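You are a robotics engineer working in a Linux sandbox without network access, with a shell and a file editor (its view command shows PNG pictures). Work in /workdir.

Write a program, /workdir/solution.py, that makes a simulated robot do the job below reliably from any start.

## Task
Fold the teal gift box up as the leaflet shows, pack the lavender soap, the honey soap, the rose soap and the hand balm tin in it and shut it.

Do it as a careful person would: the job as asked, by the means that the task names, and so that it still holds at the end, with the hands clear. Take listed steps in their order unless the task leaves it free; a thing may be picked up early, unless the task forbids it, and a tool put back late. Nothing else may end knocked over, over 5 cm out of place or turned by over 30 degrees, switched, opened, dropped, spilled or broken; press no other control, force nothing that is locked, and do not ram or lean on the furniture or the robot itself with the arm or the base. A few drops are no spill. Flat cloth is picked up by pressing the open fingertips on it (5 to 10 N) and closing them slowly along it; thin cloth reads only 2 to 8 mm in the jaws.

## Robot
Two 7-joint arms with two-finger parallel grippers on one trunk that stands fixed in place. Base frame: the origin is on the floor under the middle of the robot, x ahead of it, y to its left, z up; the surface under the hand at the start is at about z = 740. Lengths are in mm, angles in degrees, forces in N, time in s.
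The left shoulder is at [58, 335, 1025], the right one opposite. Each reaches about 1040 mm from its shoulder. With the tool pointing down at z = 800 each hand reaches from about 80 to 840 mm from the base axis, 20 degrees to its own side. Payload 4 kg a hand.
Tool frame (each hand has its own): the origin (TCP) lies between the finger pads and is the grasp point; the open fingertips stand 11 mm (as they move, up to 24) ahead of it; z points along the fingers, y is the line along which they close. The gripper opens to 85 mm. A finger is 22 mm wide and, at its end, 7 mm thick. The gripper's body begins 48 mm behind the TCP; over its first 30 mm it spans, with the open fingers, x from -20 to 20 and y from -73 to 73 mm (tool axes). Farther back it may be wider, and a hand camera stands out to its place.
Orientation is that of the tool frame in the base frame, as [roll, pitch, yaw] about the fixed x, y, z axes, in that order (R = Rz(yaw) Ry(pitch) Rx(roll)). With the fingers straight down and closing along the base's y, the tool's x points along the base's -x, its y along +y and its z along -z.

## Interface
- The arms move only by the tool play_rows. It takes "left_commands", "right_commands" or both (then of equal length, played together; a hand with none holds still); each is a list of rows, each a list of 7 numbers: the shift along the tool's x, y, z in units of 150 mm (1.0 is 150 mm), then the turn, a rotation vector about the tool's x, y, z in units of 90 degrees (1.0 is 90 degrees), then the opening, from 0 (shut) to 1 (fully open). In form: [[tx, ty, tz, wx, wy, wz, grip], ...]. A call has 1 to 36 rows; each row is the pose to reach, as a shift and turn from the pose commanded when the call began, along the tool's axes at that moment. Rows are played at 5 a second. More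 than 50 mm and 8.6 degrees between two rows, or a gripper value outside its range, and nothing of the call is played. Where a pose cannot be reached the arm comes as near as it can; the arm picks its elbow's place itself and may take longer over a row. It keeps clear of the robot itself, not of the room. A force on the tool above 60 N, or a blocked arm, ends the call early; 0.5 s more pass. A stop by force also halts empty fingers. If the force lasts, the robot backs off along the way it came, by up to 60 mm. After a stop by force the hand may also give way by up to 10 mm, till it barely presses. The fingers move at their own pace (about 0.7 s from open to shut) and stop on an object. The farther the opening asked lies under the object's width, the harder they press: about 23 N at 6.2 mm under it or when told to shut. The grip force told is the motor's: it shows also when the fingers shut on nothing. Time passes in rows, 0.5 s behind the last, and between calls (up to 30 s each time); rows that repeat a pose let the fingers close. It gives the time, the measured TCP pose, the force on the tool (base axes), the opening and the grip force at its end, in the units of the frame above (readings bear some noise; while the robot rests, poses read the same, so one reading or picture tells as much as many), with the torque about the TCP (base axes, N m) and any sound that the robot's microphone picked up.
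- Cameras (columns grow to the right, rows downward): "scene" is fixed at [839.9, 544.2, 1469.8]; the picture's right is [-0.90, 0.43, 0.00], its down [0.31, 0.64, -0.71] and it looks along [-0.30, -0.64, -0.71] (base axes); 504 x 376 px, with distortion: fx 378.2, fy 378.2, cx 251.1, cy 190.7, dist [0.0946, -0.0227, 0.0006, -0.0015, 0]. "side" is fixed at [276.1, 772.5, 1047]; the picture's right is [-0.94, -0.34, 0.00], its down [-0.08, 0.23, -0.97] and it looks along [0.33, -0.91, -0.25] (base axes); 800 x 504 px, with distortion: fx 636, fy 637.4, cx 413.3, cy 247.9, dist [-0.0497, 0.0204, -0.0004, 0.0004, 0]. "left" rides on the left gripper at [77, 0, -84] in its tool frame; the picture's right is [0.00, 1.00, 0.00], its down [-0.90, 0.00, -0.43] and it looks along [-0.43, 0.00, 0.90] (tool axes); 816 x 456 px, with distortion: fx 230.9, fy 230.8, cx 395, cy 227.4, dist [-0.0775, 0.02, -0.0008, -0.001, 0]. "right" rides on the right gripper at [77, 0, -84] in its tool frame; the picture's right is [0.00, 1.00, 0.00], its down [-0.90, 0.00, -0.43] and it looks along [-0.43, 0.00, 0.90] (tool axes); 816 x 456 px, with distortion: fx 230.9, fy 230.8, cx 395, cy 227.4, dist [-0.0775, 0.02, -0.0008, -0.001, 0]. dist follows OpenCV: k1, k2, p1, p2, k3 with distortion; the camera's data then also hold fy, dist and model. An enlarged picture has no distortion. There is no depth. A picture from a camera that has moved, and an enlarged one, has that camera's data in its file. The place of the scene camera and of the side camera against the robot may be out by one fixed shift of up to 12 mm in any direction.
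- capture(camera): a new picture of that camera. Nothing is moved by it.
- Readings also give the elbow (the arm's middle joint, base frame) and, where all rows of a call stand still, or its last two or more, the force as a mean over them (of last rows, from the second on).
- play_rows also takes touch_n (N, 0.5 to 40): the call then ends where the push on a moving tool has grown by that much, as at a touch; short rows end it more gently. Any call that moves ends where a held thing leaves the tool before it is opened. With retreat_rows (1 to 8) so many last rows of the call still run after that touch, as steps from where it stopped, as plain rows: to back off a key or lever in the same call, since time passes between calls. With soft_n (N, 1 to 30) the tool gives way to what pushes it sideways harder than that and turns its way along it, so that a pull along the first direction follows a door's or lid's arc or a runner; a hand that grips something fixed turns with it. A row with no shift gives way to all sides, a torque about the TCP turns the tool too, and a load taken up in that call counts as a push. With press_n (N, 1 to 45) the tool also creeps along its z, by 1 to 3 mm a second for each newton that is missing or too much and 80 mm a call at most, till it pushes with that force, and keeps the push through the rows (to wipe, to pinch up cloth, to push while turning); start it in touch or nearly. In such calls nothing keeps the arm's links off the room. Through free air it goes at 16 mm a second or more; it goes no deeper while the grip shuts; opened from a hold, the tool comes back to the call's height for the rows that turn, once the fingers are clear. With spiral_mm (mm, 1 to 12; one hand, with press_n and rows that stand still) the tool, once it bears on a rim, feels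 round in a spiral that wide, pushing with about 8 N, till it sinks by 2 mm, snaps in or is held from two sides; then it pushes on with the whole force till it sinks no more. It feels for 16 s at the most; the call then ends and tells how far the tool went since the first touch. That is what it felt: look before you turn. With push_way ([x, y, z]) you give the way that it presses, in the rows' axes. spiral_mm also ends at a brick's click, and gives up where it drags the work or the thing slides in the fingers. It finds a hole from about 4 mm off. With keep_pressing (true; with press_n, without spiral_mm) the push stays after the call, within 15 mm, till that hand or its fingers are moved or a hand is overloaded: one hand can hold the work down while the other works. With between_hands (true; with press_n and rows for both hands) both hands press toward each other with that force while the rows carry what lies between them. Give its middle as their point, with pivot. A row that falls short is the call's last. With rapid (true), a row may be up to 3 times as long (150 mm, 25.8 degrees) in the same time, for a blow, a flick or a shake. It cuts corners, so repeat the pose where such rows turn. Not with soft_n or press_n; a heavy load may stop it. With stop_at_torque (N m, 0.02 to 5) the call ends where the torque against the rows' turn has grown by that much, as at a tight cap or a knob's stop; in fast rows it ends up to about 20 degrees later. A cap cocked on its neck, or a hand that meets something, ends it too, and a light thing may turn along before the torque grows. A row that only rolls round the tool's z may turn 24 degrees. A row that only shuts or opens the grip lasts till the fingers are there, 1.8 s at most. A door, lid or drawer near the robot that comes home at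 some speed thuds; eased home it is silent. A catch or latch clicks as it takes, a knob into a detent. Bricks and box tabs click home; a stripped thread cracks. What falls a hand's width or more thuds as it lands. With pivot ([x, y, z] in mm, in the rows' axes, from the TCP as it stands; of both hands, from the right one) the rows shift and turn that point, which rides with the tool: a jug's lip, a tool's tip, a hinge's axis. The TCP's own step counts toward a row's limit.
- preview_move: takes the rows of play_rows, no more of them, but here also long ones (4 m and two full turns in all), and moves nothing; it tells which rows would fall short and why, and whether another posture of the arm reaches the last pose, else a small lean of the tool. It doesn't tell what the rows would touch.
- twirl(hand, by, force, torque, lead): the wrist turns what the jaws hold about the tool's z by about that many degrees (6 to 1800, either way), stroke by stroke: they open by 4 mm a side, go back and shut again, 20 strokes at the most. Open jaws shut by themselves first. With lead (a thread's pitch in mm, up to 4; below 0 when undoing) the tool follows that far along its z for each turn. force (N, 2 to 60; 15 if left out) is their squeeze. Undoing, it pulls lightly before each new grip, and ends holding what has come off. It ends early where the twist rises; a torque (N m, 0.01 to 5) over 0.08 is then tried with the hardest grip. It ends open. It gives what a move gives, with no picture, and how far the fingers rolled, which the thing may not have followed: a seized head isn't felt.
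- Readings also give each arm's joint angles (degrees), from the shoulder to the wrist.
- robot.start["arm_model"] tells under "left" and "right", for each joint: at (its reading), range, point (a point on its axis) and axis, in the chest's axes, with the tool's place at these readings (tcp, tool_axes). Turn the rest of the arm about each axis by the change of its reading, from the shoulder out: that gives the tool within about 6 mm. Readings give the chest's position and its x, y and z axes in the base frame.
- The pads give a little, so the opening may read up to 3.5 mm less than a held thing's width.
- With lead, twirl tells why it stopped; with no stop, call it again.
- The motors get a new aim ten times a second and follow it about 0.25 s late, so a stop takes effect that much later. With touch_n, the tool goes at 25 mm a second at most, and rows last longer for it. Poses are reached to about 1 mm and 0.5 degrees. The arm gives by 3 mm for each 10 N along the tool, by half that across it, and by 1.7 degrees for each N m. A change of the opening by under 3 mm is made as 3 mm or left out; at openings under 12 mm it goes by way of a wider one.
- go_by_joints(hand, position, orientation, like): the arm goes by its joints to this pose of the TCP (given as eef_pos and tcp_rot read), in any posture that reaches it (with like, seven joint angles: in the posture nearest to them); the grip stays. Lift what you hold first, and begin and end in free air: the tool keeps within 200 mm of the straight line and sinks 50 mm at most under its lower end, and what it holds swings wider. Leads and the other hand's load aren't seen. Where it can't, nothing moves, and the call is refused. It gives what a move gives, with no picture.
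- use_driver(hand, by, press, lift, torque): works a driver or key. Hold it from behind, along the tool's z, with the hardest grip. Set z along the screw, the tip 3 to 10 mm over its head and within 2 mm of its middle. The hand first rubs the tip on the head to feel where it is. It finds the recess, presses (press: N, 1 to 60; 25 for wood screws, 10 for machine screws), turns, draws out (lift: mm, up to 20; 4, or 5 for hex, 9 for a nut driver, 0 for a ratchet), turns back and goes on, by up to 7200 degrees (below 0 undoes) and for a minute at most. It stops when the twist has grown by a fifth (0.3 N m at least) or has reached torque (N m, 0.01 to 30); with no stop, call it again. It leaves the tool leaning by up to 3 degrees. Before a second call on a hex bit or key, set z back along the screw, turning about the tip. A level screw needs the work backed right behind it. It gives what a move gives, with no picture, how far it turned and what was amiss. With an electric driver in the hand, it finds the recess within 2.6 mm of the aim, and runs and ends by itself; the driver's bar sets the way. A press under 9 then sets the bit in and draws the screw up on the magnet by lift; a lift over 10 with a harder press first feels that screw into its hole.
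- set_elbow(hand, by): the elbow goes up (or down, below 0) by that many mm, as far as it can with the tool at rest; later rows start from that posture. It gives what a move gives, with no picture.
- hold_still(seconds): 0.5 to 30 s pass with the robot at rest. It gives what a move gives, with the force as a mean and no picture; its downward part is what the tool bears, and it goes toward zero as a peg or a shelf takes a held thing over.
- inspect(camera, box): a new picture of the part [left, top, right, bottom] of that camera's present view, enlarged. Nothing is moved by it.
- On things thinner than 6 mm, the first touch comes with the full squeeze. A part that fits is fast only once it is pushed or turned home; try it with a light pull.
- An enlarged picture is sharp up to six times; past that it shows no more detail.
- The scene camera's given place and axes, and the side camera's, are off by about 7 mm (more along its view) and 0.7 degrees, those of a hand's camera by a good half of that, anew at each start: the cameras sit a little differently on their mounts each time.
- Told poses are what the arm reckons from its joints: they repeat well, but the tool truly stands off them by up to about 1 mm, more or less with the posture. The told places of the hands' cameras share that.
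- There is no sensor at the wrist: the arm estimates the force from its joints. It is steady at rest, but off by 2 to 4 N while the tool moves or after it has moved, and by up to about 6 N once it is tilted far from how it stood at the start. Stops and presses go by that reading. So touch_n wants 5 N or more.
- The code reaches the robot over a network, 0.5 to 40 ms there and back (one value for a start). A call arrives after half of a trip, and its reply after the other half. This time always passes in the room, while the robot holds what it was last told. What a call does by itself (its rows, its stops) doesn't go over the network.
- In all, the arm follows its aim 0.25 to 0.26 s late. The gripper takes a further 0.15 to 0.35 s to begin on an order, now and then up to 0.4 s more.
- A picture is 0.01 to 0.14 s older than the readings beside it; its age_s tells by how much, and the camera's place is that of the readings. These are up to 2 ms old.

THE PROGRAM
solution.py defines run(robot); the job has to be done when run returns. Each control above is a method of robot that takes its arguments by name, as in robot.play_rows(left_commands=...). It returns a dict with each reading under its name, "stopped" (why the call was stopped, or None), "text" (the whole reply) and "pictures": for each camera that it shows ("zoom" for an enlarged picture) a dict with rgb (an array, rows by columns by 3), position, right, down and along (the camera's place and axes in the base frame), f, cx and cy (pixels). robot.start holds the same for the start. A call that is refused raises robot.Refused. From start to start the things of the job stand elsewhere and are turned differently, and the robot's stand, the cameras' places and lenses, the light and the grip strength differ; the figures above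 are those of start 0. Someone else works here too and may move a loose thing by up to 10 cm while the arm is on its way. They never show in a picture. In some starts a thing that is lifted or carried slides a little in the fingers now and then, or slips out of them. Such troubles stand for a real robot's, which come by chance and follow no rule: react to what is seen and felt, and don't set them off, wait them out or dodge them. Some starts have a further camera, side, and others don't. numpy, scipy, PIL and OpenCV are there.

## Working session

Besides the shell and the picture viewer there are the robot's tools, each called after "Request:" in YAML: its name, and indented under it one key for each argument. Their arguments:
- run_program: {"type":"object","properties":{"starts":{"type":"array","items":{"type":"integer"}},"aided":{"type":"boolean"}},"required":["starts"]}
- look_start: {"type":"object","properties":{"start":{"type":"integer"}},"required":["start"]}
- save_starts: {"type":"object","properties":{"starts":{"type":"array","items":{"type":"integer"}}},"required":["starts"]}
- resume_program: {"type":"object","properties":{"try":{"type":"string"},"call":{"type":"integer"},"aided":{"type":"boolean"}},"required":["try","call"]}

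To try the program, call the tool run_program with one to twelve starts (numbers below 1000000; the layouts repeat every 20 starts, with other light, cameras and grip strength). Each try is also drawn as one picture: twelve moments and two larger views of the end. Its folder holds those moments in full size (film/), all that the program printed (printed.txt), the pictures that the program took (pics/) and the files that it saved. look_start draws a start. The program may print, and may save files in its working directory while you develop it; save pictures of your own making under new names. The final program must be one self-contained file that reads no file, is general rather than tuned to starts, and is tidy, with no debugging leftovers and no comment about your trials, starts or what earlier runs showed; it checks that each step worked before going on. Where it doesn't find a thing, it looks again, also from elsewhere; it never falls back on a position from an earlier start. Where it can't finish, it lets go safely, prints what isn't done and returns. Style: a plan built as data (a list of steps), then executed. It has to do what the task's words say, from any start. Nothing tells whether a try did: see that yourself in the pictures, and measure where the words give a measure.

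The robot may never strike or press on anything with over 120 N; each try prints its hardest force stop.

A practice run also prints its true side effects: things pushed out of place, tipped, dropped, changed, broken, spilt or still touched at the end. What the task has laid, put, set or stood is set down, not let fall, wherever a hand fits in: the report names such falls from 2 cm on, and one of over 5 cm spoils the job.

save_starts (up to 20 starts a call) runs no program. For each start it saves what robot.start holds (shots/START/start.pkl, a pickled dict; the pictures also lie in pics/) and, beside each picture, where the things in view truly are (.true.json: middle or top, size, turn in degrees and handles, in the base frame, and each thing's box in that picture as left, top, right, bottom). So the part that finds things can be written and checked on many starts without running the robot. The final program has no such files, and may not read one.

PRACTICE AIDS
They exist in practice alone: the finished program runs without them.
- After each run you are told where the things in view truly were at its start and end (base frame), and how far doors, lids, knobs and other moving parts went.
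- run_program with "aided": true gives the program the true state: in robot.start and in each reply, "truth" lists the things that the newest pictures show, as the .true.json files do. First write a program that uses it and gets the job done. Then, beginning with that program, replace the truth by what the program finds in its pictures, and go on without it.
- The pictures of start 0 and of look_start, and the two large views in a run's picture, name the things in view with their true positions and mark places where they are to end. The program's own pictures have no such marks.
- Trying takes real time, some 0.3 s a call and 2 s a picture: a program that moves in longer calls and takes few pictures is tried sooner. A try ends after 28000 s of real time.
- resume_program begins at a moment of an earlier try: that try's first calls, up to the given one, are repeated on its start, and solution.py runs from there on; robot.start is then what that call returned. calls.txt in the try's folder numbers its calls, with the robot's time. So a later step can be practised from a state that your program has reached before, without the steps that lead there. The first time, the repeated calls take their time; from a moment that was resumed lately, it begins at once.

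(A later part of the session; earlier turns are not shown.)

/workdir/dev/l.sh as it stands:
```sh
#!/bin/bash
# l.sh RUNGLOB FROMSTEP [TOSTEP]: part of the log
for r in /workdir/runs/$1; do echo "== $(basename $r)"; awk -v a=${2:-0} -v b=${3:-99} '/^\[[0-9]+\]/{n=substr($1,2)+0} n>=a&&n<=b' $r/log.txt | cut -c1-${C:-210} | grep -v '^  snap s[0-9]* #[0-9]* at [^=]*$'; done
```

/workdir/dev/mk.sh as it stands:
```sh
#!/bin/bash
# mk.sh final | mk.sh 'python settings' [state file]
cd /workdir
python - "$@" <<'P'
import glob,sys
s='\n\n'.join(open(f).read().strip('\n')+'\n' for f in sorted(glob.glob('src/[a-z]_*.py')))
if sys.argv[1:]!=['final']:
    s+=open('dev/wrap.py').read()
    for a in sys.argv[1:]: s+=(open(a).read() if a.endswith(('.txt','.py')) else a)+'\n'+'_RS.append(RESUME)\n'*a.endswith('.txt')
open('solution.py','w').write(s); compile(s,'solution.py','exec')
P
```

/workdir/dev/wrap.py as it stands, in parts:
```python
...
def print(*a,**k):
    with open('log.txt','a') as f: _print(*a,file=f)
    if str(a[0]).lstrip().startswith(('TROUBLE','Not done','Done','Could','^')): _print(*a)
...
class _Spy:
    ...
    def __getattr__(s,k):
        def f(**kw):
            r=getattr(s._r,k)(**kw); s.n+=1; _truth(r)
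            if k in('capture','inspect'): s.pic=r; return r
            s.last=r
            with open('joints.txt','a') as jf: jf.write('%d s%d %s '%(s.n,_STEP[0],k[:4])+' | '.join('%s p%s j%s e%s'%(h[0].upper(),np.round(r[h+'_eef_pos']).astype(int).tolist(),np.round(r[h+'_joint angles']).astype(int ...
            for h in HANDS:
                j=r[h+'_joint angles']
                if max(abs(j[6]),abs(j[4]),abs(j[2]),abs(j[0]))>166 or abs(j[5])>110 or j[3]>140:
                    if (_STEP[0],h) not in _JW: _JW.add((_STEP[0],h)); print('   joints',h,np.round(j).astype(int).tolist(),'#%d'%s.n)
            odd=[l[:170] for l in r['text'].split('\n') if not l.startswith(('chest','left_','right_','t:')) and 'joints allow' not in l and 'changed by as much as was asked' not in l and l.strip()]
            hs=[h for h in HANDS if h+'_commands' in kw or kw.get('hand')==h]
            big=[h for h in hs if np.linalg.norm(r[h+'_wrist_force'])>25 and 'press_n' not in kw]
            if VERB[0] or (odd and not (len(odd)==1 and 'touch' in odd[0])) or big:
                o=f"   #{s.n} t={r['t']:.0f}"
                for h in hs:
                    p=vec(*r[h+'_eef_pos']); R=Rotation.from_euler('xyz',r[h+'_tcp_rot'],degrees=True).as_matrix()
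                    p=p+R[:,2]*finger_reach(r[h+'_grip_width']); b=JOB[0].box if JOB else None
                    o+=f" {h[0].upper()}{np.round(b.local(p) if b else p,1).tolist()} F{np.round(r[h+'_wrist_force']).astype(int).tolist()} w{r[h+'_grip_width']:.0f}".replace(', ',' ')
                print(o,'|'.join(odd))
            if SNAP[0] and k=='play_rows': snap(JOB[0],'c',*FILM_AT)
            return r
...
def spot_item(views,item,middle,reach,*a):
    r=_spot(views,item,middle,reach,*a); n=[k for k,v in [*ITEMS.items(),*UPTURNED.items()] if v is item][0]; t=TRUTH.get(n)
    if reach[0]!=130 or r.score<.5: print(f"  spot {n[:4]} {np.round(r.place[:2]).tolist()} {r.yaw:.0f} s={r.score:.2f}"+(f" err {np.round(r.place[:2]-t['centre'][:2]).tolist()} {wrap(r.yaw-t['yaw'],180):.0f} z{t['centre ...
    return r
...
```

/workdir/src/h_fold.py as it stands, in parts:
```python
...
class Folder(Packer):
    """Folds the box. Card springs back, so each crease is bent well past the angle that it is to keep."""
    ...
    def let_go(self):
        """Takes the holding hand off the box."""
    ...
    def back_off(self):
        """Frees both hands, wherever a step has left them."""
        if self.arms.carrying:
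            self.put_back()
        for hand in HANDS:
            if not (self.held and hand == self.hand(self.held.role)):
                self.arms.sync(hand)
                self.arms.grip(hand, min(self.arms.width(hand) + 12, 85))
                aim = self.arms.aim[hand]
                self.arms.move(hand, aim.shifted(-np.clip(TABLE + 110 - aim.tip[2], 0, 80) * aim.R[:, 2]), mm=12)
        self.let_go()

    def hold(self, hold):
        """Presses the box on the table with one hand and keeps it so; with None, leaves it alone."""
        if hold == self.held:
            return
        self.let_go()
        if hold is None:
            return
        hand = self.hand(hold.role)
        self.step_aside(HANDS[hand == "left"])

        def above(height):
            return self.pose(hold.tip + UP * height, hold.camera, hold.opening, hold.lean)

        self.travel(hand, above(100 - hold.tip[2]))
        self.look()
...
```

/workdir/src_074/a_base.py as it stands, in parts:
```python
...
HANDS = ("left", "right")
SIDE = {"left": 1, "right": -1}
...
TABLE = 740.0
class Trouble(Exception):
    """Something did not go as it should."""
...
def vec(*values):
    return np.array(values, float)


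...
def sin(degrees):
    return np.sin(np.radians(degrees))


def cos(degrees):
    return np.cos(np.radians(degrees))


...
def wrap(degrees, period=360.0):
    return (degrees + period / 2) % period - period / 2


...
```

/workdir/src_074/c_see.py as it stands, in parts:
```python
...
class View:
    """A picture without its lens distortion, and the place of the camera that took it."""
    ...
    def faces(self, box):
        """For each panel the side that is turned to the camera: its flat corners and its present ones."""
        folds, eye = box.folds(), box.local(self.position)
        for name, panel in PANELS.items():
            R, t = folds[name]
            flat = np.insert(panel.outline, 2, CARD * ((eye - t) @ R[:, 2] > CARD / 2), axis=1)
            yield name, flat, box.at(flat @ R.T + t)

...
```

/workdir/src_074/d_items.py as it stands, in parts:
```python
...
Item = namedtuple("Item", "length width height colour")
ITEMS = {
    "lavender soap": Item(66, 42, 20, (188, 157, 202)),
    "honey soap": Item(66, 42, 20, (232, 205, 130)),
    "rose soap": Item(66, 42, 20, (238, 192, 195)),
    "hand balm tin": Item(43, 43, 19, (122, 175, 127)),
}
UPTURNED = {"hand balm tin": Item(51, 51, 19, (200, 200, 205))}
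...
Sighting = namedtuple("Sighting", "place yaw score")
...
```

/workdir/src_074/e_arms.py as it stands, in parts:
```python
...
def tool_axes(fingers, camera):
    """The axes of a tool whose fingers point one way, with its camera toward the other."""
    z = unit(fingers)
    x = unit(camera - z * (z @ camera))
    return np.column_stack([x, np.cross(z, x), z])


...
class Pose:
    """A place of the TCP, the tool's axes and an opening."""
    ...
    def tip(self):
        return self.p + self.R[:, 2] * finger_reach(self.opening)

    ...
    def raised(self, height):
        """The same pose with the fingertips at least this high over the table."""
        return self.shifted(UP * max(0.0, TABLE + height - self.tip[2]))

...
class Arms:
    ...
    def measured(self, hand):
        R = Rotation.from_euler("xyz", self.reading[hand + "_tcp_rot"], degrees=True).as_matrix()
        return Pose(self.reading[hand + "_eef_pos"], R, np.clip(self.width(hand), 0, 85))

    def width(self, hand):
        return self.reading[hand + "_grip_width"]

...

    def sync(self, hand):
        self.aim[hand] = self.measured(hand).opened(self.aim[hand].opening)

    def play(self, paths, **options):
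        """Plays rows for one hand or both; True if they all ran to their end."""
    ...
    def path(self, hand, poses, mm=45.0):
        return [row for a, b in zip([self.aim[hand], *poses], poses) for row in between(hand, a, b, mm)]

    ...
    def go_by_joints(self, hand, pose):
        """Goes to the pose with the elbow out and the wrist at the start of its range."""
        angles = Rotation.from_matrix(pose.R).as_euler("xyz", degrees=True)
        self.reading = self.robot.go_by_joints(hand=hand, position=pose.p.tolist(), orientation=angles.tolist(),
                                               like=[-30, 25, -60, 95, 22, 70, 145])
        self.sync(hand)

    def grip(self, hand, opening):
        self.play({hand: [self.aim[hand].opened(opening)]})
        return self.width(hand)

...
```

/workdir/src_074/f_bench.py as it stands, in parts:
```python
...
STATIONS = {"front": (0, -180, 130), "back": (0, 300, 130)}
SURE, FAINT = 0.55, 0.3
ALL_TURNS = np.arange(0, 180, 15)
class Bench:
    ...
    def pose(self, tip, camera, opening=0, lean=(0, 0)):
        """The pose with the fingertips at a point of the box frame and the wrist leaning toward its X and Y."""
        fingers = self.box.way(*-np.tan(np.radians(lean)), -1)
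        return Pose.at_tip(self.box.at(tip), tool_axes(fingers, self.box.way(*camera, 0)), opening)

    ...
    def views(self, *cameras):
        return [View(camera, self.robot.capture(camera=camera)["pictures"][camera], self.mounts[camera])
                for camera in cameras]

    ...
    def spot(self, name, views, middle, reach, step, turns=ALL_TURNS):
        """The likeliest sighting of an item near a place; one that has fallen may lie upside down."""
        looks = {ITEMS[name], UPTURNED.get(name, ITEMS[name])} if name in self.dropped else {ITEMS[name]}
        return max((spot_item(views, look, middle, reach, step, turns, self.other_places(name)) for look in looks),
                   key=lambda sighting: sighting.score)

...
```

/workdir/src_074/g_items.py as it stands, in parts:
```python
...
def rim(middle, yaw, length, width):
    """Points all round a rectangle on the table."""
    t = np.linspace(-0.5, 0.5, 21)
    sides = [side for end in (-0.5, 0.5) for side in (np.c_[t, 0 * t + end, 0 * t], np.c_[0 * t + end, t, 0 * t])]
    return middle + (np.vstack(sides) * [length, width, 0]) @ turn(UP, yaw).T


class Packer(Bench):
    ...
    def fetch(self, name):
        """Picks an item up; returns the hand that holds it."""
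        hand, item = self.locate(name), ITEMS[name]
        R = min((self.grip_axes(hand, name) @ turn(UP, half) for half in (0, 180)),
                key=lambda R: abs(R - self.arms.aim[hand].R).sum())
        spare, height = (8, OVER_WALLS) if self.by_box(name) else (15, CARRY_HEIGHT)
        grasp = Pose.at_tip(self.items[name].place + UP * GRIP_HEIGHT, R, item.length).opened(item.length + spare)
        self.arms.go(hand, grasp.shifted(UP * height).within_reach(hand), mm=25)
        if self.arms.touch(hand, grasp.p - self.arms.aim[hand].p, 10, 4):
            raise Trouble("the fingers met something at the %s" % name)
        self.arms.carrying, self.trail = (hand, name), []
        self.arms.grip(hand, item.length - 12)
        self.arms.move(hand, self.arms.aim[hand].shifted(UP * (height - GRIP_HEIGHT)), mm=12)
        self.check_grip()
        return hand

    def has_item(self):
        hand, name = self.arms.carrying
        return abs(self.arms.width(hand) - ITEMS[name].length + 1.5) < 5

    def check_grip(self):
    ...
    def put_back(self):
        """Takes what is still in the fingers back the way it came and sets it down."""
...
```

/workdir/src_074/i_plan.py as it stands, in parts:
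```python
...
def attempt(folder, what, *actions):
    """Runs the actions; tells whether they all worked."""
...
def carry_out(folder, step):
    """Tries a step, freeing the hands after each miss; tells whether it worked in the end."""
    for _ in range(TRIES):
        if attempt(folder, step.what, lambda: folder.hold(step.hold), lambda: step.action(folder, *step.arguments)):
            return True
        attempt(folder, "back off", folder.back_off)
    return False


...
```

```bash
cd /workdir; grep -n "overlook\|go_by_joints\|out of reach" src/*.py | cut -c1-170; cat runs/074_start563/printed.txt; cat src/d_items.py | head -40; ls runs/074_start563/pics | grep png | tail -22 | tr '\n' ' '; tail -75 runs/074_start563/calls.txt | tr '\n' ';' | sed 's/play_rows/p/g; s/capture/c/g; s/ s / /g'; cat dev/m.py
```

```text
src/e_arms.py:100:        ended = self.reading["stopped"] or any("out of reach" in key for key in self.reading)
src/e_arms.py:124:            raise Trouble("a move was cut short: %s" % (self.reading["stopped"] or "out of reach"))
src/e_arms.py:137:    def go_by_joints(self, hand, pose):
src/e_arms.py:140:        self.reading = self.robot.go_by_joints(hand=hand, position=pose.p.tolist(), orientation=angles.tolist(),
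src/f_bench.py:62:    def overlook(self, x=400.0):
src/f_bench.py:70:            self.arms.go_by_joints(hand, poses[hand])
src/f_bench.py:75:        wide = self.overlook()
src/g_items.py:59:        views = self.overlook()
src/g_items.py:152:                self.find(name, self.overlook())
Could not pack the hand balm tin: a move was cut short: stopped in row 6 (right hand): the held thing left the tool; the commanded pose is now the measured one.
Could not pack the hand balm tin: the hand balm tin is not to be found.
Done: the box is folded, packed and shut.
# ---------------------------------------------------------------- the things to pack, and the leaflet

Item = namedtuple("Item", "length width height colour")
ITEMS = {
    "lavender soap": Item(66, 42, 20, (188, 157, 202)),
    "honey soap": Item(66, 42, 20, (232, 205, 130)),
    "rose soap": Item(66, 42, 20, (238, 192, 195)),
    "hand balm tin": Item(43, 43, 19, (122, 175, 127)),
}
UPTURNED = {"hand balm tin": Item(51, 51, 19, (200, 200, 205))}
WOOD, PAPER, METAL = (200, 172, 130), (245, 240, 225), (175, 165, 148)
Sighting = namedtuple("Sighting", "place yaw score")


def item_pattern(item, yaw, step):
    """How an item looks from above, and the weights that set its coloured part against its pale one."""
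    half = int((np.hypot(item.length, item.width) / 2 + 2) / step) * step
    along, across, _ = np.moveaxis(abs(table_grid(0, (half, half), step) @ turn(UP, yaw)), -1, 0)
    if item.length == item.width:
        whole = np.hypot(along, across) - item.length / 2
        pale, paleness = np.maximum(whole, -4 - whole), METAL
    else:
        whole = np.maximum(along - item.length / 2, across - item.width / 2)
        pale, paleness = np.maximum(whole, along - 12), PAPER
    whole, pale = (np.clip(0.5 - outside / step, 0, 1) for outside in (whole, pale))
    shares = np.stack([1 - whole, whole - pale, pale], axis=-1)
    weights = (whole - pale) / (whole - pale).sum() - pale / pale.sum()
    return hues(shares @ np.array([WOOD, item.colour, paleness])), weights.astype(np.float32)


def likeness(picture, pattern, weights):
    """For each place in the picture, from 0 to 1, how well both the pattern's shape and its colour fit."""
    shape = np.maximum(cv2.matchTemplate(picture, pattern, cv2.TM_CCOEFF_NORMED), 0)
    colour = np.stack([cv2.matchTemplate(hue, weights, cv2.TM_CCORR) for hue in cv2.split(picture)[:2]], axis=-1)
    wanted = unit(np.tensordot(weights, pattern[..., :2]))
    return shape * np.maximum(colour @ wanted / (np.linalg.norm(colour, axis=-1) + 1e-3), 0) ** 2


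def from_above(view, grid):
    """The picture laid out on a grid, with the box, the fingers and all that is unseen painted like the table."""
421_right.png 423_left.png 424_right.png 425_scene.png 427_right.png 429_left.png 430_right.png 431_scene.png 434_right.png 436_left.png 437_right.png 438_scene.png 447_right.png 456_left.png 457_right.png 464_right.png 470_left.png 471_right.png 475_left.png 476_right.png 492_left.png 493_right.png 373 708.7 c;374 708.7 c;375 712.6 p;376 712.6 c;377 715.7 p;378 715.7 c;379 715.7 c;380 715.8 c;381 719.0 p;382 719.0 c;383 722.0 p;384 722.0 c;385 722.0 c;386 722.0 c;387 725.2 p;388 725.9 p;389 725.9 c;390 729.0 p;391 729.0 c;392 729.0 c;393 729.0 c;394 729.8 p;395 730.5 p;396 731.2 p;397 731.9 p;398 733.8 p;399 734.5 p;400 737.6 p;401 738.3 p;402 738.3 c;403 739.5 p;404 742.0 p;405 743.1 p;406 744.2 p;407 748.1 p;408 748.9 p;409 751.5 p;410 752.3 p;411 752.3 c;412 752.4 c;413 753.4 p;414 756.1 p;415 757.2 p;416 761.9 p;417 763.0 p;418 764.5 p;419 764.5 c;420 768.5 p;421 776.3 p;422 777.2 p;423 778.0 p;424 778.0 c;425 778.0 c;426 779.4 p;427 783.0 p;428 784.7 p;429 784.7 c;430 784.7 c;431 789.0 p;432 796.8 p;433 797.5 p;434 799.6 p;435 801.1 p;436 802.4 p;437 805.5 p;438 809.7 p;439 813.0 p;440 815.9 p;441 822.4 hold_still;442 824.1 p;443 826.8 p;444 831.3 hold_still;445 831.4 c;446 831.4 c;447 832.7 p;import sys,glob,os,cv2,numpy as np
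# usage: m.py cols pattern... (latest run) ; env RUN overrides
run=os.environ.get('RUN')
run=sorted(glob.glob('/workdir/runs/'+(run or '')+'*'))[-1]
cols=int(sys.argv[1]); fs=[]
for p in sys.argv[2:]: fs+=sorted(glob.glob(f'{run}/{p}.png'))
w=int(os.environ.get('W',min(800,1800//cols))); h=w*5//8
ims=[]
for f in fs:
    im=cv2.imread(f); s=min(w/im.shape[1],h/im.shape[0]); im=cv2.resize(im,None,fx=s,fy=s,interpolation=cv2.INTER_AREA)
    im=(255*(im/255.)**float(os.environ.get('G',0.8))).astype('u1')
    o=np.zeros((h,w,3),'u1'); o[:im.shape[0],:im.shape[1]]=im[:h,:w]
    cv2.putText(o,os.path.basename(f)[:-4],(4,18),0,.6,(0,0,255),2); ims.append(o)
while len(ims)%cols: ims.append(ims[0]*0)
cv2.imwrite('/workdir/v.png',np.vstack([np.hstack(ims[i:i+cols]) for i in range(0,len(ims),cols)]))
print(run,len(fs))
```

```bash
cd /workdir; ls runs/074_start563/pics | grep png | tail -48 | tr '\n' ' '; RUN=074_start563 W=600 python dev/m.py 3 'pics/40[0-9]_right' 'pics/41[0-9]_right' 'pics/42[0-9]_right' 'pics/43[0-9]_right' 'pics/447_right' 'pics/457_right' 'pics/464_right'
```

```text
303_right.png 308_left.png 309_right.png 324_left.png 325_right.png 331_left.png 338_left.png 339_right.png 346_left.png 350_left.png 356_left.png 357_right.png 365_left.png 371_right.png 380_left.png 381_right.png 390_right.png 393_right.png 409_right.png 411_left.png 412_right.png 413_scene.png 415_right.png 417_left.png 418_right.png 419_scene.png 421_right.png 423_left.png 424_right.png 425_scene.png 427_right.png 429_left.png 430_right.png 431_scene.png 434_right.png 436_left.png 437_right.png 438_scene.png 447_right.png 456_left.png 457_right.png 464_right.png 470_left.png 471_right.png 475_left.png 476_right.png 492_left.png 493_right.png /workdir/runs/074_start563 13
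```

View /workdir/v.png

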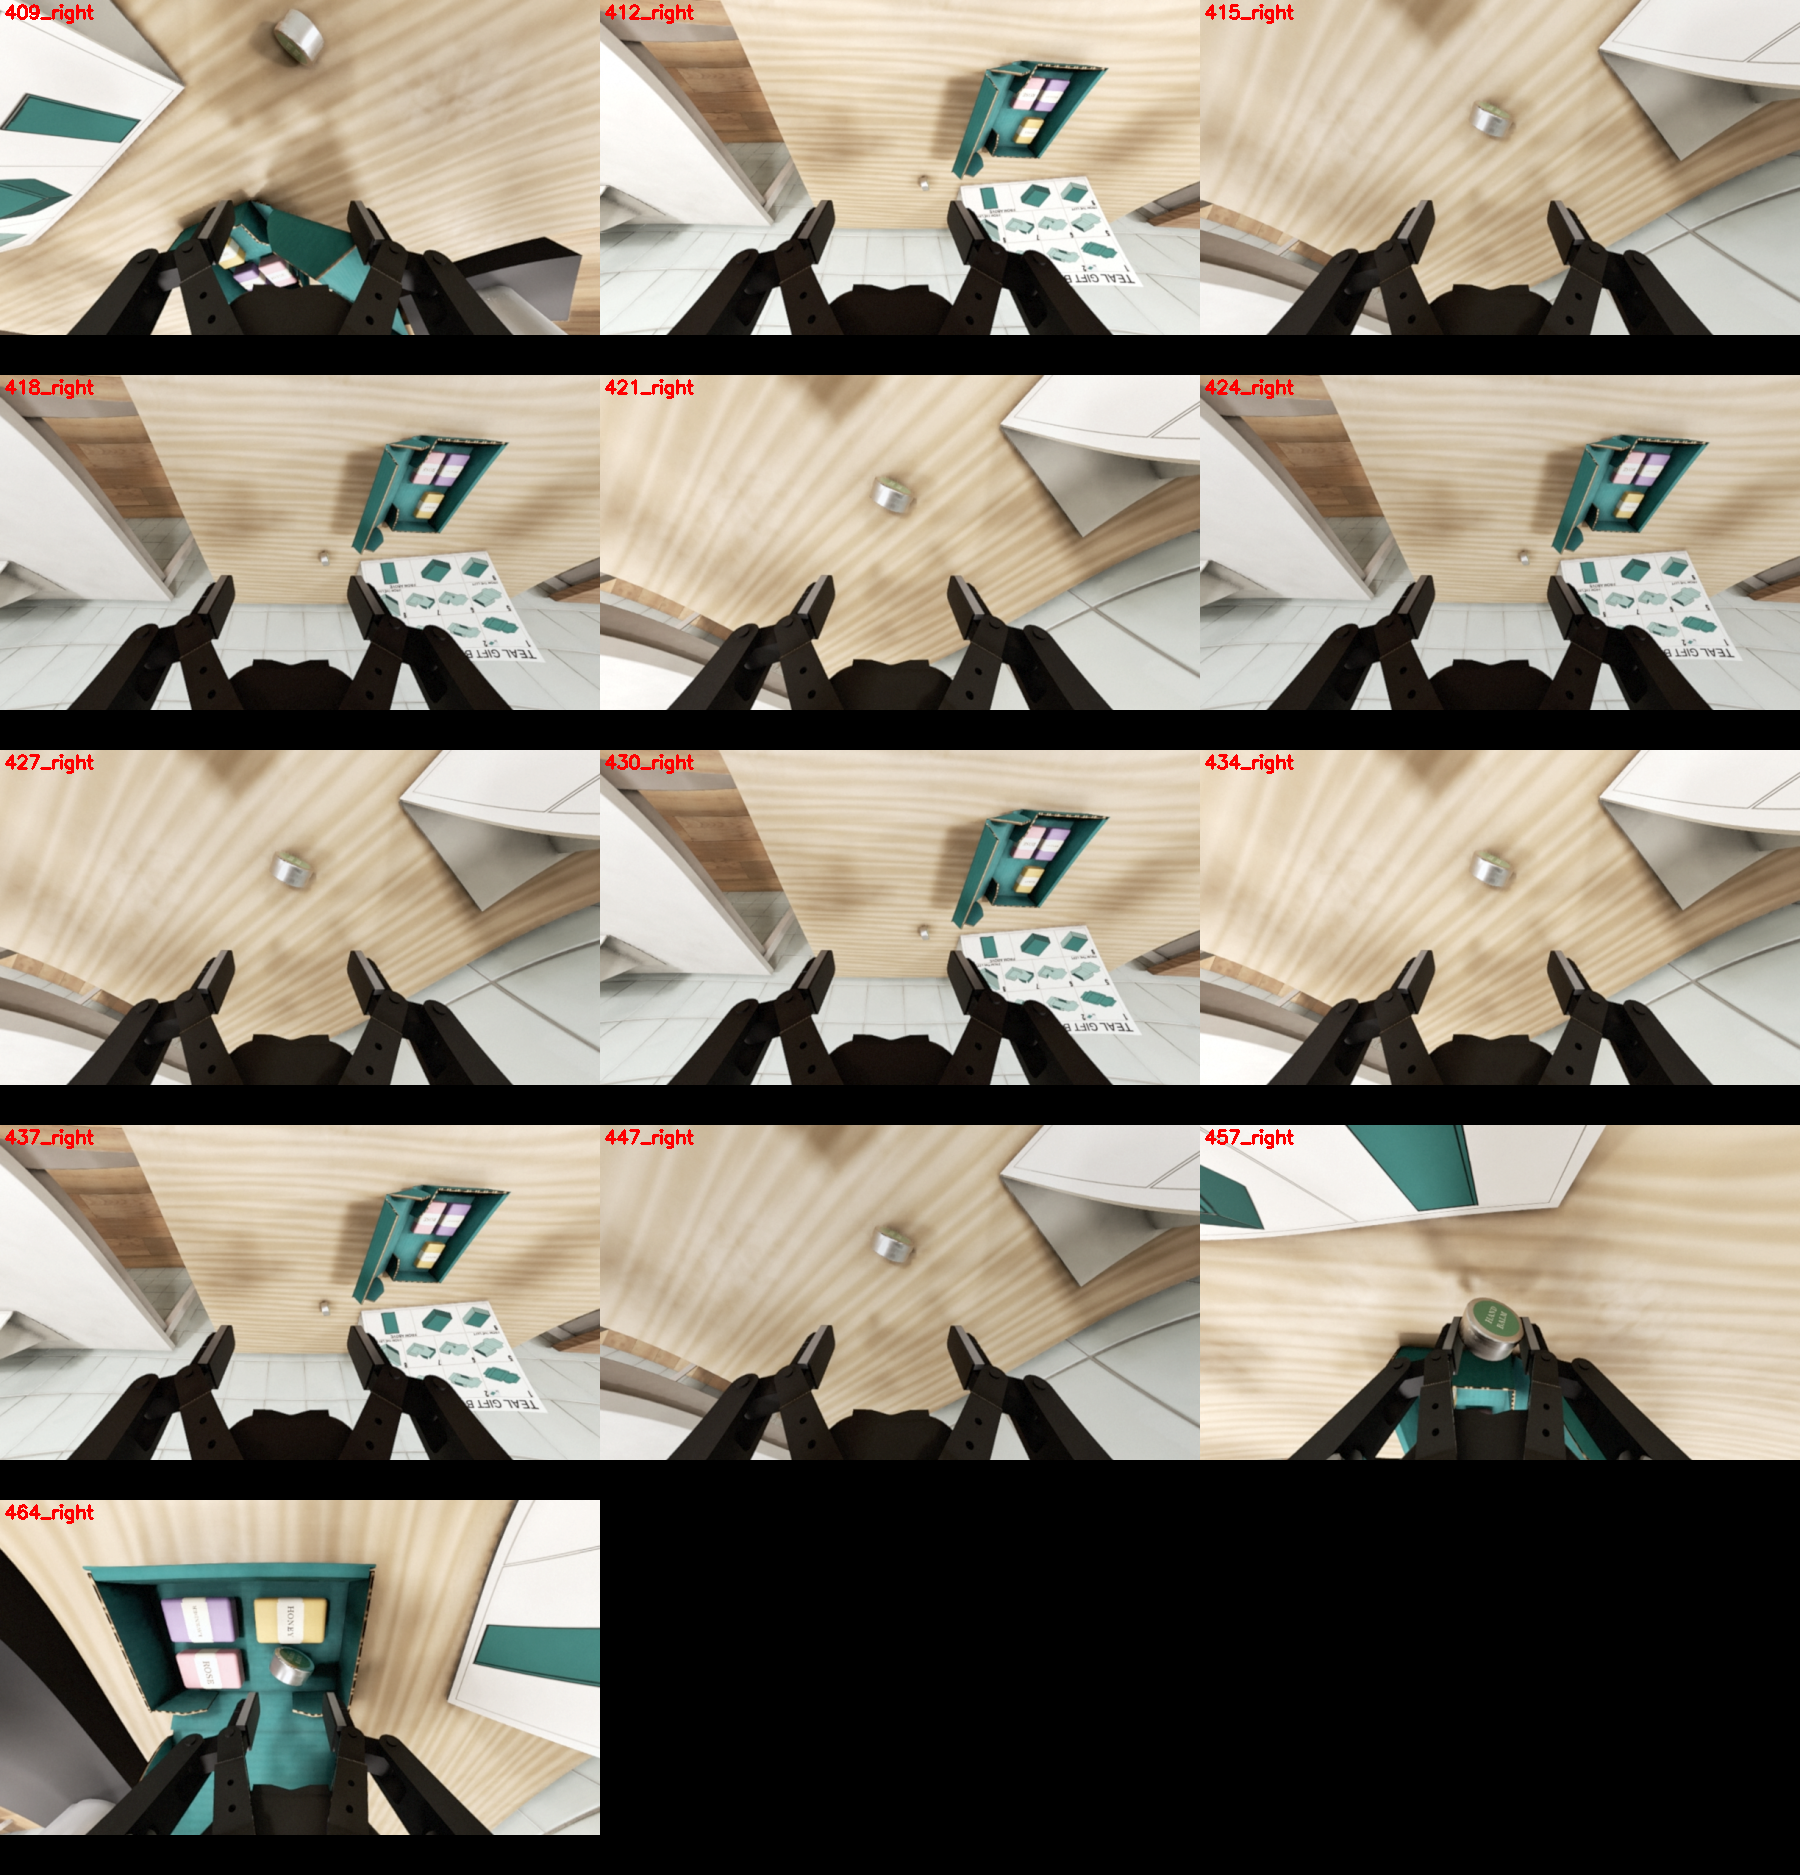

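```bash
cd /workdir; python - <<'E'
import re
def sub(f,a,b):
    s=open(f).read(); assert s.count(a)==1,(f,a,s.count(a)); open(f,'w').write(s.replace(a,b))
sub('src/e_arms.py','''    def sync(self, hand):
''','''    def joints(self, hand):
        return vec(*self.reading[hand + "_joint angles"])

    def fell_short(self):
        return any("out of reach" in key for key in self.reading)

    def sync(self, hand):
''')
sub('src/e_arms.py','''self.reading["stopped"] or any("out of reach" in key for key in self.reading)
''','''self.reading["stopped"] or self.fell_short()
''')
sub('src/e_arms.py','''    def go_by_joints(self, hand, pose):
        """Goes to the pose with the elbow out and the wrist at the start of its range."""
        angles = Rotation.from_matrix(pose.R).as_euler("xyz", degrees=True)
        self.reading = self.robot.go_by_joints(hand=hand, position=pose.p.tolist(), orientation=angles.tolist(),
                                               like=[-30, 25, -60, 95, 22, 70, 145])
''','''    def go_by_joints(self, hand, pose, posture):
        """Goes to the pose from high over the table, with the joints as near to this posture as may be."""
        if self.measured(hand).tip[2] < TABLE + 150:
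            raise Trouble("the %s hand does not come up" % hand)
        angles = Rotation.from_matrix(pose.R).as_euler("xyz", degrees=True)
        self.reading = self.robot.go_by_joints(hand=hand, position=pose.p.tolist(), orientation=angles.tolist(),
                                               like=posture)
''')
sub('src/f_bench.py','''    def overlook(self, x=400.0):
        """Pictures of the whole table."""
        R = tool_axes(vec(sin(15), 0, -cos(15)), vec(-1, 0, 0))
        poses = {hand: Pose((x, 280 * SIDE[hand], 1060), R, 85) for hand in HANDS}
        twisted = [hand for hand in HANDS if self.arms.reading[hand + "_joint angles"][2] > 20]
        ways = {hand: [self.arms.aim[hand].raised(200)] + [poses[hand]] * (hand not in twisted) for hand in HANDS}
        self.arms.play({hand: self.arms.path(hand, way) for hand, way in ways.items()})
        for hand in twisted:
            self.arms.go_by_joints(hand, poses[hand])
        return self.views(*HANDS, "scene")
''','''    def unwind(self):
        """Takes both hands to their lookouts, high over the table, and both arms to their usual posture."""
        R = tool_axes(vec(sin(15), 0, -cos(15)), vec(-1, 0, 0))
        poses = {hand: Pose((400, 280 * SIDE[hand], 1060), R, 85) for hand in HANDS}
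        twisted = [hand for hand in HANDS if self.arms.joints(hand)[2] > 20]
        ways = {hand: [self.arms.aim[hand].raised(200)] + [poses[hand]] * (hand not in twisted) for hand in HANDS}
        self.arms.play({hand: self.arms.path(hand, way) for hand, way in ways.items()})
        for hand in HANDS:
            if abs(self.arms.joints(hand) - LOOKOUT_POSTURE).max() > 25 or self.arms.aim[hand] is not poses[hand]:
                self.arms.go_by_joints(hand, poses[hand], LOOKOUT_POSTURE)

    def overlook(self):
        """Pictures of the whole table."""
        self.unwind()
        return self.views(*HANDS, "scene")
'''.replace(" or self.arms.aim[hand] is not poses[hand]",""))
sub('src/f_bench.py','''SURE, FAINT''','''LOOKOUT_POSTURE = [-20, -5, -28, 110, 0, 60, 172]
SURE, FAINT''')
sub('src/h_fold.py','''        """Frees both hands, wherever a step has left them."""
        if self.arms.carrying:
''','''        """Frees both hands, wherever a step has left them."""
        fell_short = self.arms.fell_short()
        if self.arms.carrying:
''')
sub('src/h_fold.py','''        self.let_go()

    def hold(self, hold):
        """Presses the box on the table with one hand and keeps it so; with None, leaves it alone."""
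''','''        self.let_go()
        if fell_short:
            self.unwind()

    def get_ready(self, hold):
        """Sees to it that the hands are empty, that no elbow has swung inward, and that the box is held."""
        if self.arms.carrying:
            self.put_back()
        if any(self.arms.joints(hand)[1] < -12 for hand in HANDS):
            self.let_go()
            self.unwind()
        self.hold(hold)

    def hold(self, hold):
        """Presses the box on the table with one hand and keeps it so; with None, leaves it alone."""
''')
sub('src/i_plan.py','''        if attempt(folder, step.what, lambda: folder.hold(step.hold), lambda: step.action(folder, *step.arguments)):
''','''        if attempt(folder, step.what, lambda: folder.get_ready(step.hold),
                   lambda: step.action(folder, *step.arguments)):
''')
E
dev/mk.sh final; sed -n 40,73p src/d_items.py; sed -n 1,45p src/c_see.py
cat > dev/t5.py <<'E'
import sys,json,cv2,numpy as np
sys.path.insert(0,'/workdir'); from solution import *
def load(run,n):
    j=json.load(open(f'/workdir/runs/{run}/pics/{n}.json')); j['rgb']=cv2.imread(f'/workdir/runs/{run}/pics/{n}.png')[...,::-1]; return j
if __name__=='__main__':
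    print(load('074_start563','415_right').keys())
E
python dev/t5.py
```

```text
    """The picture laid out on a grid, with the box, the fingers and all that is unseen painted like the table."""
    pixels = view.project(grid)
    picture = hues(view.sample(view.rgb, pixels))
    picture[view.sample(view.plain, pixels) < 0.9] = view.table_hues
    grain = np.random.default_rng(0).normal(0, 0.02, picture.shape)
    return picture + grain.astype(np.float32)


def spot_item(views, item, middle, reach, step, turns, taken):
    """The place and turn, within `reach` of `middle` and off the places taken, that look most like the item."""
    turns = [0.0] if item.length == item.width else turns
    patterns = [item_pattern(item, yaw, step) for yaw in turns]
    reach = np.round(vec(*reach) / step) * step
    places = table_grid(middle, reach, step)
    grid = table_grid(middle + UP * (item.height - 1), reach + len(patterns[0][0]) // 2 * step, step)
    pictures = [from_above(view, grid) for view in views]
    scores = np.array([[likeness(picture, *pattern) for pattern in patterns] for picture in pictures])
    for place in taken:
        scores *= np.linalg.norm((places - place)[..., :2], axis=-1) > 36
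    best = np.unravel_index((scores ** 3).sum(axis=0).argmax(), scores.shape[1:])
    return Sighting(places[best[1:]], turns[best[0]], max(score[best] for score in scores))


def leaflet_foot(views, box):
    """How far ahead the leaflet stands, told from its lowest teal drawings."""
    grid = table_grid(vec(750, 0, TABLE), (300, 500), 3)
    drawings = []
    for view in views:
        pixels = view.project(grid)
        on_box = view.sample(cv2.dilate(view.draw(box), np.ones((13, 13), np.uint8)), pixels)
        teal = (view.sample(view.evidence, pixels) > 0.9) & (view.sample(view.plain, pixels) < 0.1) & (on_box == 0)
        teal = cv2.morphologyEx(teal.astype(np.uint8), cv2.MORPH_OPEN, np.ones((5, 5), np.uint8))
        drawings += list(grid[teal > 0, 0])
    return min(drawings, default=np.inf) - 40
# ---------------------------------------------------------------- pictures

def hues(rgb):
    """Two measures of colour and a weak one of brightness; exposure and colour cast only shift them."""
    red, green, blue = cv2.split(np.log(np.asarray(rgb, np.float32) + 25))
    return cv2.merge([1.5 * (red - green), blue - green, 0.15 * green])


class View:
    """A picture without its lens distortion, and the place of the camera that took it."""

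    def __init__(self, camera, picture, mount=np.zeros(6)):
        self.camera = camera
        self.K = np.array([[picture["f"], 0, picture["cx"]],
                           [0, picture.get("fy", picture["f"]), picture["cy"]], [0, 0, 1]])
        self.told = vec(*picture["position"]), np.array([picture[axis] for axis in ("right", "down", "along")])
        self.remount(mount)
        rgb = np.ascontiguousarray(picture["rgb"], np.uint8)
        self.rgb = cv2.undistort(rgb, self.K, vec(*picture.get("dist", [0] * 5))).astype(np.float32)
        red, green, blue = cv2.split(cv2.GaussianBlur(self.rgb, (0, 0), 0.7))
        bright = np.maximum(red, green)
        self.tint = green - red
        teal = (self.tint > 0.15 * (green + red) + 3) & (blue > red)
        bare = ~teal & (bright > 0.33 * np.percentile(bright, 80))
        self.evidence = teal.astype(np.float32) - bare
        label = green - blue > 0.5 * self.tint
        self.plain = (bare | teal & label).astype(np.float32)
        self.table_hues = np.median(hues(self.rgb[::4, ::4])[bare[::4, ::4]], axis=0)

    def remount(self, mount):
        """Corrects the told place by a shift and a turn along the camera's own axes."""
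        position, axes = self.told
        self.position = position + mount[:3] @ axes
        self.axes = Rotation.from_rotvec(np.radians(mount[3:])).as_matrix() @ axes

    def depth(self, points):
        return (points - self.position) @ self.axes[2]

    def project(self, points):
        rays = (points - self.position) @ (self.K @ self.axes).T
        return rays[..., :2] / np.maximum(rays[..., 2:], 1.0)

    def sample(self, image, pixels):
        return cv2.remap(image, pixels.astype(np.float32), None, cv2.INTER_LINEAR)

dict_keys(['position', 'right', 'down', 'along', 'f', 'cx', 'cy', 'fy', 'dist', 'model', 'age_s', 'rgb'])
```

```bash
cd /workdir; cat >> dev/t5.py <<'E'
    R='074_start563'
    V=lambda n:View(n.split('_')[1],load(R,n))
    tin=ITEMS['hand balm tin']; up=UPTURNED['hand balm tin']
    for a,b,c,h in (('411_left','412_right','413_scene','415_right'),('417_left','418_right','419_scene','421_right'),('436_left','437_right','438_scene','447_right')):
        s=spot_item([V(a),V(b),V(c)],tin,vec(540,0,TABLE),(320,600),4,ALL_TURNS,[]); print('find',np.round(s.place),round(s.score,2))
        for look in (tin,up,Item(43,43,32,(200,200,205)),Item(38,38,32,(200,200,205))):
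            r=spot_item([V(h)],look,s.place,(130,130),2.5,[0],[]); print('   ',look,np.round(r.place),round(r.score,2))
    for n in ('409_right',):
        v=V(n)
        for look in (tin,up,Item(43,43,32,(200,200,205)),Item(38,38,32,(200,200,205))):
            r=spot_item([v],look,vec(*v.position[:2],TABLE),(130,130),2.5,[0],[]); print('   ',look,np.round(r.place),round(r.score,2))
E
python dev/t5.py
```

```text
dict_keys(['position', 'right', 'down', 'along', 'f', 'cx', 'cy', 'fy', 'dist', 'model', 'age_s', 'rgb'])
find [ 676. -172.  740.] 0.71
    Item(length=43, width=43, height=19, colour=(122, 175, 127)) [ 674. -172.  740.] 0.21
    Item(length=51, width=51, height=19, colour=(200, 200, 205)) [724. -42. 740.] 0.37
    Item(length=43, width=43, height=32, colour=(200, 200, 205)) [716. -44. 740.] 0.44
    Item(length=38, width=38, height=32, colour=(200, 200, 205)) [ 681. -180.  740.] 0.48
find [ 676. -172.  740.] 0.71
    Item(length=43, width=43, height=19, colour=(122, 175, 127)) [ 676. -172.  740.] 0.21
    Item(length=51, width=51, height=19, colour=(200, 200, 205)) [724. -42. 740.] 0.36
    Item(length=43, width=43, height=32, colour=(200, 200, 205)) [716. -44. 740.] 0.44
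    Item(length=38, width=38, height=32, colour=(200, 200, 205)) [ 681. -180.  740.] 0.49
find [ 676. -172.  740.] 0.7
    Item(length=43, width=43, height=19, colour=(122, 175, 127)) [ 678. -170.  740.] 0.18
    Item(length=51, width=51, height=19, colour=(200, 200, 205)) [721. -42. 740.] 0.37
    Item(length=43, width=43, height=32, colour=(200, 200, 205)) [716. -44. 740.] 0.44
    Item(length=38, width=38, height=32, colour=(200, 200, 205)) [ 681. -180.  740.] 0.51
    Item(length=43, width=43, height=19, colour=(122, 175, 127)) [ 668. -170.  740.] 0.19
    Item(length=51, width=51, height=19, colour=(200, 200, 205)) [ 668. -172.  740.] 0.43
    Item(length=43, width=43, height=32, colour=(200, 200, 205)) [ 668. -172.  740.] 0.53
    Item(length=38, width=38, height=32, colour=(200, 200, 205)) [ 668. -172.  740.] 0.6
```

```bash
cd /workdir; python - <<'E'
def sub(f,a,b):
    s=open(f).read(); assert s.count(a)==1,(f,a,s.count(a)); open(f,'w').write(s.replace(a,b))
sub('src/d_items.py','''UPTURNED = {"hand balm tin": Item(51, 51, 19, (200, 200, 205))}
WOOD, PAPER, METAL = (200, 172, 130), (245, 240, 225), (175, 165, 148)
''','''WOOD, PAPER, METAL, BRIGHT_METAL = (200, 172, 130), (245, 240, 225), (175, 165, 148), (200, 200, 205)
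FALLEN = {"hand balm tin": [Item(51, 51, 19, BRIGHT_METAL), Item(38, 38, 32, BRIGHT_METAL)]}
''')
sub('src/f_bench.py','''        """The likeliest sighting of an item near a place; one that has fallen may lie upside down."""
        looks = {ITEMS[name], UPTURNED.get(name, ITEMS[name])} if name in self.dropped else {ITEMS[name]}
''','''        """The likeliest sighting of an item near a place; a fallen tin may lie upside down or stand on its rim."""
        looks = [ITEMS[name]] + FALLEN.get(name, []) * (name in self.dropped)
''')
sub('src/g_items.py','''        self.arms.grip(hand, item.length - 12)
''','''        self.arms.grip(hand, self.least_width(name) - 12)
''')
sub('src/g_items.py','''    def has_item(self):
        hand, name = self.arms.carrying
        return abs(self.arms.width(hand) - ITEMS[name].length + 1.5) < 5
''','''    def least_width(self, name):
        """How narrow an item may be between the fingers; a tin on its rim may be taken by its faces."""
        return ITEMS[name].height if name in self.dropped and name in FALLEN else ITEMS[name].length

    def has_item(self):
        hand, name = self.arms.carrying
        return self.least_width(name) - 6.5 < self.arms.width(hand) < ITEMS[name].length + 3.5
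''')
sub('dev/wrap.py',"[*ITEMS.items(),*UPTURNED.items()]","[*ITEMS.items(),*[(k,x) for k,l in FALLEN.items() for x in l]]")
E
sed -n 335,376p runs/074_start563/calls.txt | tr '\n' ';' | sed 's/play_rows/p/g; s/capture/c/g; s/ s / /g'; echo; ls runs/*/state26_* | tail -30 | tr '\n' ' '; cat dev/x5.py
```

```text
335 655.1 p;336 655.2 c;337 655.2 c;338 656.2 p;339 657.0 p;340 660.0 p;341 660.7 p;342 661.9 p;343 666.6 p;344 668.0 p;345 669.5 p;346 669.5 c;347 671.2 p;348 675.1 p;349 675.1 c;350 676.2 p;351 677.0 p;352 679.5 p;353 680.6 p;354 681.7 p;355 684.6 p;356 685.3 p;357 687.0 p;358 688.1 p;359 688.8 p;360 689.9 p;361 691.8 p;362 693.3 p;363 695.1 p;364 695.1 c;365 701.7 p;366 701.7 c;367 701.7 c;368 701.7 c;369 705.0 p;370 705.0 c;371 708.7 p;372 708.7 c;373 708.7 c;374 708.7 c;375 712.6 p;376 712.6 c;
runs/049_start3/state26_320.txt runs/050_start1/state26_388.txt runs/055_start7/state26_361.txt runs/060_start10/state26_345.txt runs/060_start6/state26_359.txt runs/060_start8/state26_394.txt runs/060_start9/state26_353.txt runs/062_start0/state26_382.txt runs/062_start12/state26_348.txt runs/062_start13/state26_349.txt runs/062_start14/state26_336.txt runs/062_start15/state26_353.txt runs/062_start17/state26_339.txt runs/063_start14/state26_391.txt runs/065_start14/state26_364.txt runs/066_start1/state26_335.txt runs/066_start11/state26_333.txt runs/066_start16/state26_352.txt runs/066_start18/state26_369.txt runs/066_start19/state26_368.txt runs/066_start2/state26_365.txt runs/066_start3/state26_356.txt runs/066_start4/state26_425.txt # resumes a try of the tidy program from a state file of another try
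_dinit0=Folder.__init__
def _dinit5(J,robot):
    _dinit0(J,robot)
    for h in HANDS:
        J.arms.aim[h]=J.arms.measured(h).opened(J.arms.aim[h].opening)
    J.look(); tabs(J,'start')
Folder.__init__=_dinit5
def tabs(J,tag):
    cam=J.hand('back'); v=J.views(cam)[0]; u,w=v.project(J.box.at((0,-58,3)))
    r=J.robot.inspect(camera=cam,box=[int(u-170),int(w-70),int(u+170),int(w+70)])
    cv2.imwrite('z%03d_%s.png'%(J.robot.n,tag),r['pictures']['zoom']['rgb'][...,::-1])
    t=TRUTH.get('teal gift box',{})
    print('   true',tag,t.get('centre'),t.get('yaw'),t.get('tilt'),{_short(n):TRUTH.get(_tname(n,J.box.mirror),{}).get('now') for n in ('front wall','wall top','inner wall','near side','far side','near front ear','far front ear')})
_press0=Arms.press
def _press5(A,*a,**k):
    tabs(JOB[0],'pre'); _press0(A,*a,**k); tabs(JOB[0],'post')
Arms.press=_press5
```

```bash
cd /workdir; cat > dev/x9.py <<'E'
_dinit0=Folder.__init__
def _dinit9(J,robot):
    _dinit0(J,robot)
    for h in HANDS: J.arms.aim[h]=J.arms.measured(h)
    J.mounts={c:np.zeros(6) for c in J.mounts}
    J.dropped={'hand balm tin':'right'}; J.items['hand balm tin']=Sighting(vec(*J.arms.aim['right'].tip[:2],TABLE),0.,0.)
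    J.look()
Folder.__init__=_dinit9
E
dev/mk.sh 'VERBOSE_STEPS=(26,)' runs/066_start3/state26_356.txt dev/x9.py; head -c 600 runs/066_start3/state26_356.txt
```

```text
RESUME=(26,356,({'mounts':{'left':np.array([2.3229776481652276, -3.785715866842225, -4.487710897804144, -0.2536203970050983, 0.029677368276674974, 0.1110760327731301]),'right':np.array([-2.374970831433168, -0.22452406769070637, 1.402272975507532, -0.03846302849153556, -0.10461992000315284, -0.33883935741037124]),'scene':np.array([-0.5070516918153756, 2.6897435102552993, -0.1891769028765503, 0.5459486340093576, 0.1830115747915933, -0.02223389108765219])},'box':Box([451.7419403407842, 34.60611169334271, 740.0],180.874474056361,-1,{'floor': 0.0, 'front wall': 89.5, 'wall top': 89.5, 'inner wall':
```

Request:
resume_program:
  try: "074_start563"
  call: 360

```text
start 563: the program ran to its end; ended at 789 s after 53 calls; force stops 0; side effects: none; picture: runs/078_start563/film.png
truly, at the start (base frame, mm): teal gift box middle [383.0, 221.0, 741.0], turned -158.0 degrees; lavender soap middle [601.0, 455.0, 750.0], turned 30.0 degrees; teal gift box inside top [383.0, 219.0, 743.0], turned -158.0 degrees; honey soap middle [317.0, 418.0, 750.0], turned 149.0 degrees; rose soap middle [695.0, -134.0, 750.0], turned 6.0 degrees; hand balm tin middle [486.0, -169.0, 749.0], turned 22.0 degrees; teal gift box right lid wing middle [344.0, 12.0, 741.0], turned to 0.0 degrees (shut 90.0, open 0.0); teal gift box lid flap middle [480.0, -17.0, 741.0], turned to 0.0 degrees (shut 90.0, open 0.0); teal gift box lid middle [449.0, 58.0, 741.0], turned to 0.0 degrees (shut 90.0, open 0.0); teal gift box left front ear middle [464.0, 354.0, 741.0], turned to -0.0 degrees (shut 90.0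, open 0.0); teal gift box right back ear middle [301.0, 90.0, 741.0], turned to 0.0 degrees (shut 90.0, open 0.0); teal gift box back wall middle [417.0, 137.0, 741.0], turned to -0.0 degrees (shut 90.0, open 0.0); teal gift box left lid wing middle [557.0, 99.0, 741.0], turned to 0.0 degrees (shut 90.0, open 0.0); teal gift box left side middle [499.0, 269.0, 741.0], turned to 0.0 degrees (shut 90.0, open 0.0); teal gift box right side middle [266.0, 174.0, 741.0], turned to 0.0 degrees (shut 90.0, open 0.0); teal gift box inner wall middle [328.0, 355.0, 741.0], turned to 0.0 degrees (shut 90.0, open 0.0)
truly, at the end (base frame, mm): teal gift box middle [447.0, 40.0, 741.0], turned 178.0 degrees; lavender soap middle [405.0, 66.0, 753.0], turned -2.0 degrees; teal gift box inside top [447.0, 38.0, 743.0], turned 178.0 degrees; honey soap middle [492.0, 63.0, 753.0], turned 178.0 degrees; rose soap middle [403.0, 12.0, 753.0], turned 178.0 degrees; hand balm tin middle [493.0, 18.0, 764.0], turned -141.0 degrees; teal gift box lid middle [447.0, 33.0, 789.0], turned to 93.4 degrees (shut 90.0, open 0.0); teal gift box back wall middle [445.0, -28.0, 766.0], turned to 87.4 degrees (shut 90.0, open 0.0); teal gift box wall top middle [450.0, 104.0, 790.0], turned to 89.8 degrees (shut 90.0, open 0.0); teal gift box right back ear middle [370.0, -21.0, 766.0], turned to 89.4 degrees (shut 90.0, open 0.0); teal gift box left back ear middle [520.0, -26.0, 766.0], turned to 89.4 degrees (shut 90.0, open 0.0); teal gift box front wall middle [450.0, 107.0, 766.0], turned to 89.4 degrees (shut 90.0, open 0.0); teal gift box inner wall middle [450.0, 100.0, 766.0], turned to 89.3 degrees (shut 90.0, open 0.0); teal gift box lid flap middle [450.0, 95.0, 768.0], turned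 to 86.3 degrees (shut 90.0, open 0.0); teal gift box right lid wing middle [350.0, 39.0, 771.0], turned to 88.8 degrees (shut 90.0, open 0.0); teal gift box left lid wing middle [544.0, 32.0, 771.0], turned to 89.2 degrees (shut 90.0, open 0.0)
truly, parts that move: teal gift box right lid wing turns from 90 (shut) to 0 (open) degrees: 0 at the start, 0 to 153.2 on the way, 88.8 at the end; teal gift box lid flap turns from 90 (shut) to 0 (open) degrees: 0 at the start, 0 to 103.8 on the way, 86.3 at the end; teal gift box lid turns from 90 (shut) to 0 (open) degrees: 0 at the start, -0.5 to 93.4 on the way, 93.4 at the end; teal gift box left front ear turns from 90 (shut) to 0 (open) degrees: -0 at the start, -26.1 to 139.8 on the way, 89.6 at the end; teal gift box right back ear turns from 90 (shut) to 0 (open) degrees: 0 at the start, -40 to 145.1 on the way, 89.4 at the end; teal gift box back wall turns from 90 (shut) to 0 (open) degrees: -0 at the start, -0.1 to 90.5 on the way, 87.4 at the end; teal gift box left lid wing turns from 90 (shut) to 0 (open) degrees: 0 at the start, 0 to 154.3 on the way, 89.2 at the end; teal gift box left side turns from 90 (shut) to 0 (open) degrees: 0 at the start, 0 to 145.6 on the way, 89.2 at the end
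Done: the box is folded, packed and shut.
```

```bash
cd /workdir; C=150 dev/l.sh '078_start563' 26 26 | head -50; dev/mk.sh final; awk 'length>120' solution.py; md5sum solution.py; cp solution.py dev/solution_079.py; rm -rf src_079; cp -r src src_079
```

```text
== 078_start563
[26] pack the hand balm tin #358 t=690 wall=856
   #359 t=692 L[-0.1 -279.5 130.5] F[2 -1 -1] w0 
   #360 t=694 R[117.9 145.9 99.0] F[0 0 1] w85 
  spot hand [668.0, -169.0] 0 s=0.18
  spot hand [673.0, -176.0] 0 s=0.45
  spot hand [667.0, -168.0] 0 s=0.19
  spot hand [667.0, -174.0] 0 s=0.43
  spot hand [667.0, -173.0] 0 s=0.60
   #362 t=695 R[169.7 184.1 98.9] F[-2 4 0] w85 
   #363 t=696 R[169.4 185.7 98.9] F[-1 4 0] w85 
  spot hand [714.0, -43.0] 0 s=0.17
  spot hand [594.0, -78.0] 0 s=0.34
  spot hand [669.0, -175.0] 0 s=0.45
  spot hand [669.0, -171.0] 0 s=0.08
  spot hand [663.0, -175.0] 0 s=0.30
  spot hand [668.0, -174.0] 0 s=0.44
   #365 t=697 R[213.2 212.8 50.9] F[-2 3 -1] w58 
   #366 t=700 R[213.5 212.7 11.1] F[-1 2 1] w58 
   #367 t=701 R[213.1 212.5 6.2] F[0 2 2] w19 
   #368 t=703 R[213.8 213.5 36.1] F[0 3 1] w19 
   #369 t=705 R[159.7 341.0 36.8] F[0 2 0] w19 
   #370 t=706 R[159.9 340.5 38.2] F[0 1 0] w19 
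   #371 t=708 R[160.3 39.4 38.3] F[0 2 0] w19 
  look(136/145) #373 at [448.0 38.0] 177.5 bw=44
   #374 t=709 R[166.8 32.8 76.7] F[0 1 -2] w19 
   #375 t=712 R[44.6 27.3 70.2] F[-1 1 0] w19 
   #376 t=713 R[43.8 28.7 69.3] F[-2 1 -1] w19 
   #377 t=714 R[44.0 28.2 36.5] F[2 1 0] w19 
   #378 t=718 R[44.2 27.9 9.1] F[0 0 4] w19 
   #379 t=720 R[43.8 28.1 10.5] F[0 0 1] w50 
   #380 t=722 R[43.9 28.6 71.9] F[0 1 -1] w50 
  spot hand [501.0, -4.0] 0 s=0.12
  spot hand [491.0, 13.0] 0 s=0.30
  spot hand [495.0, 14.0] 0 s=0.41
e162366456fb8f432e009cfd7949dd08  solution.py
```

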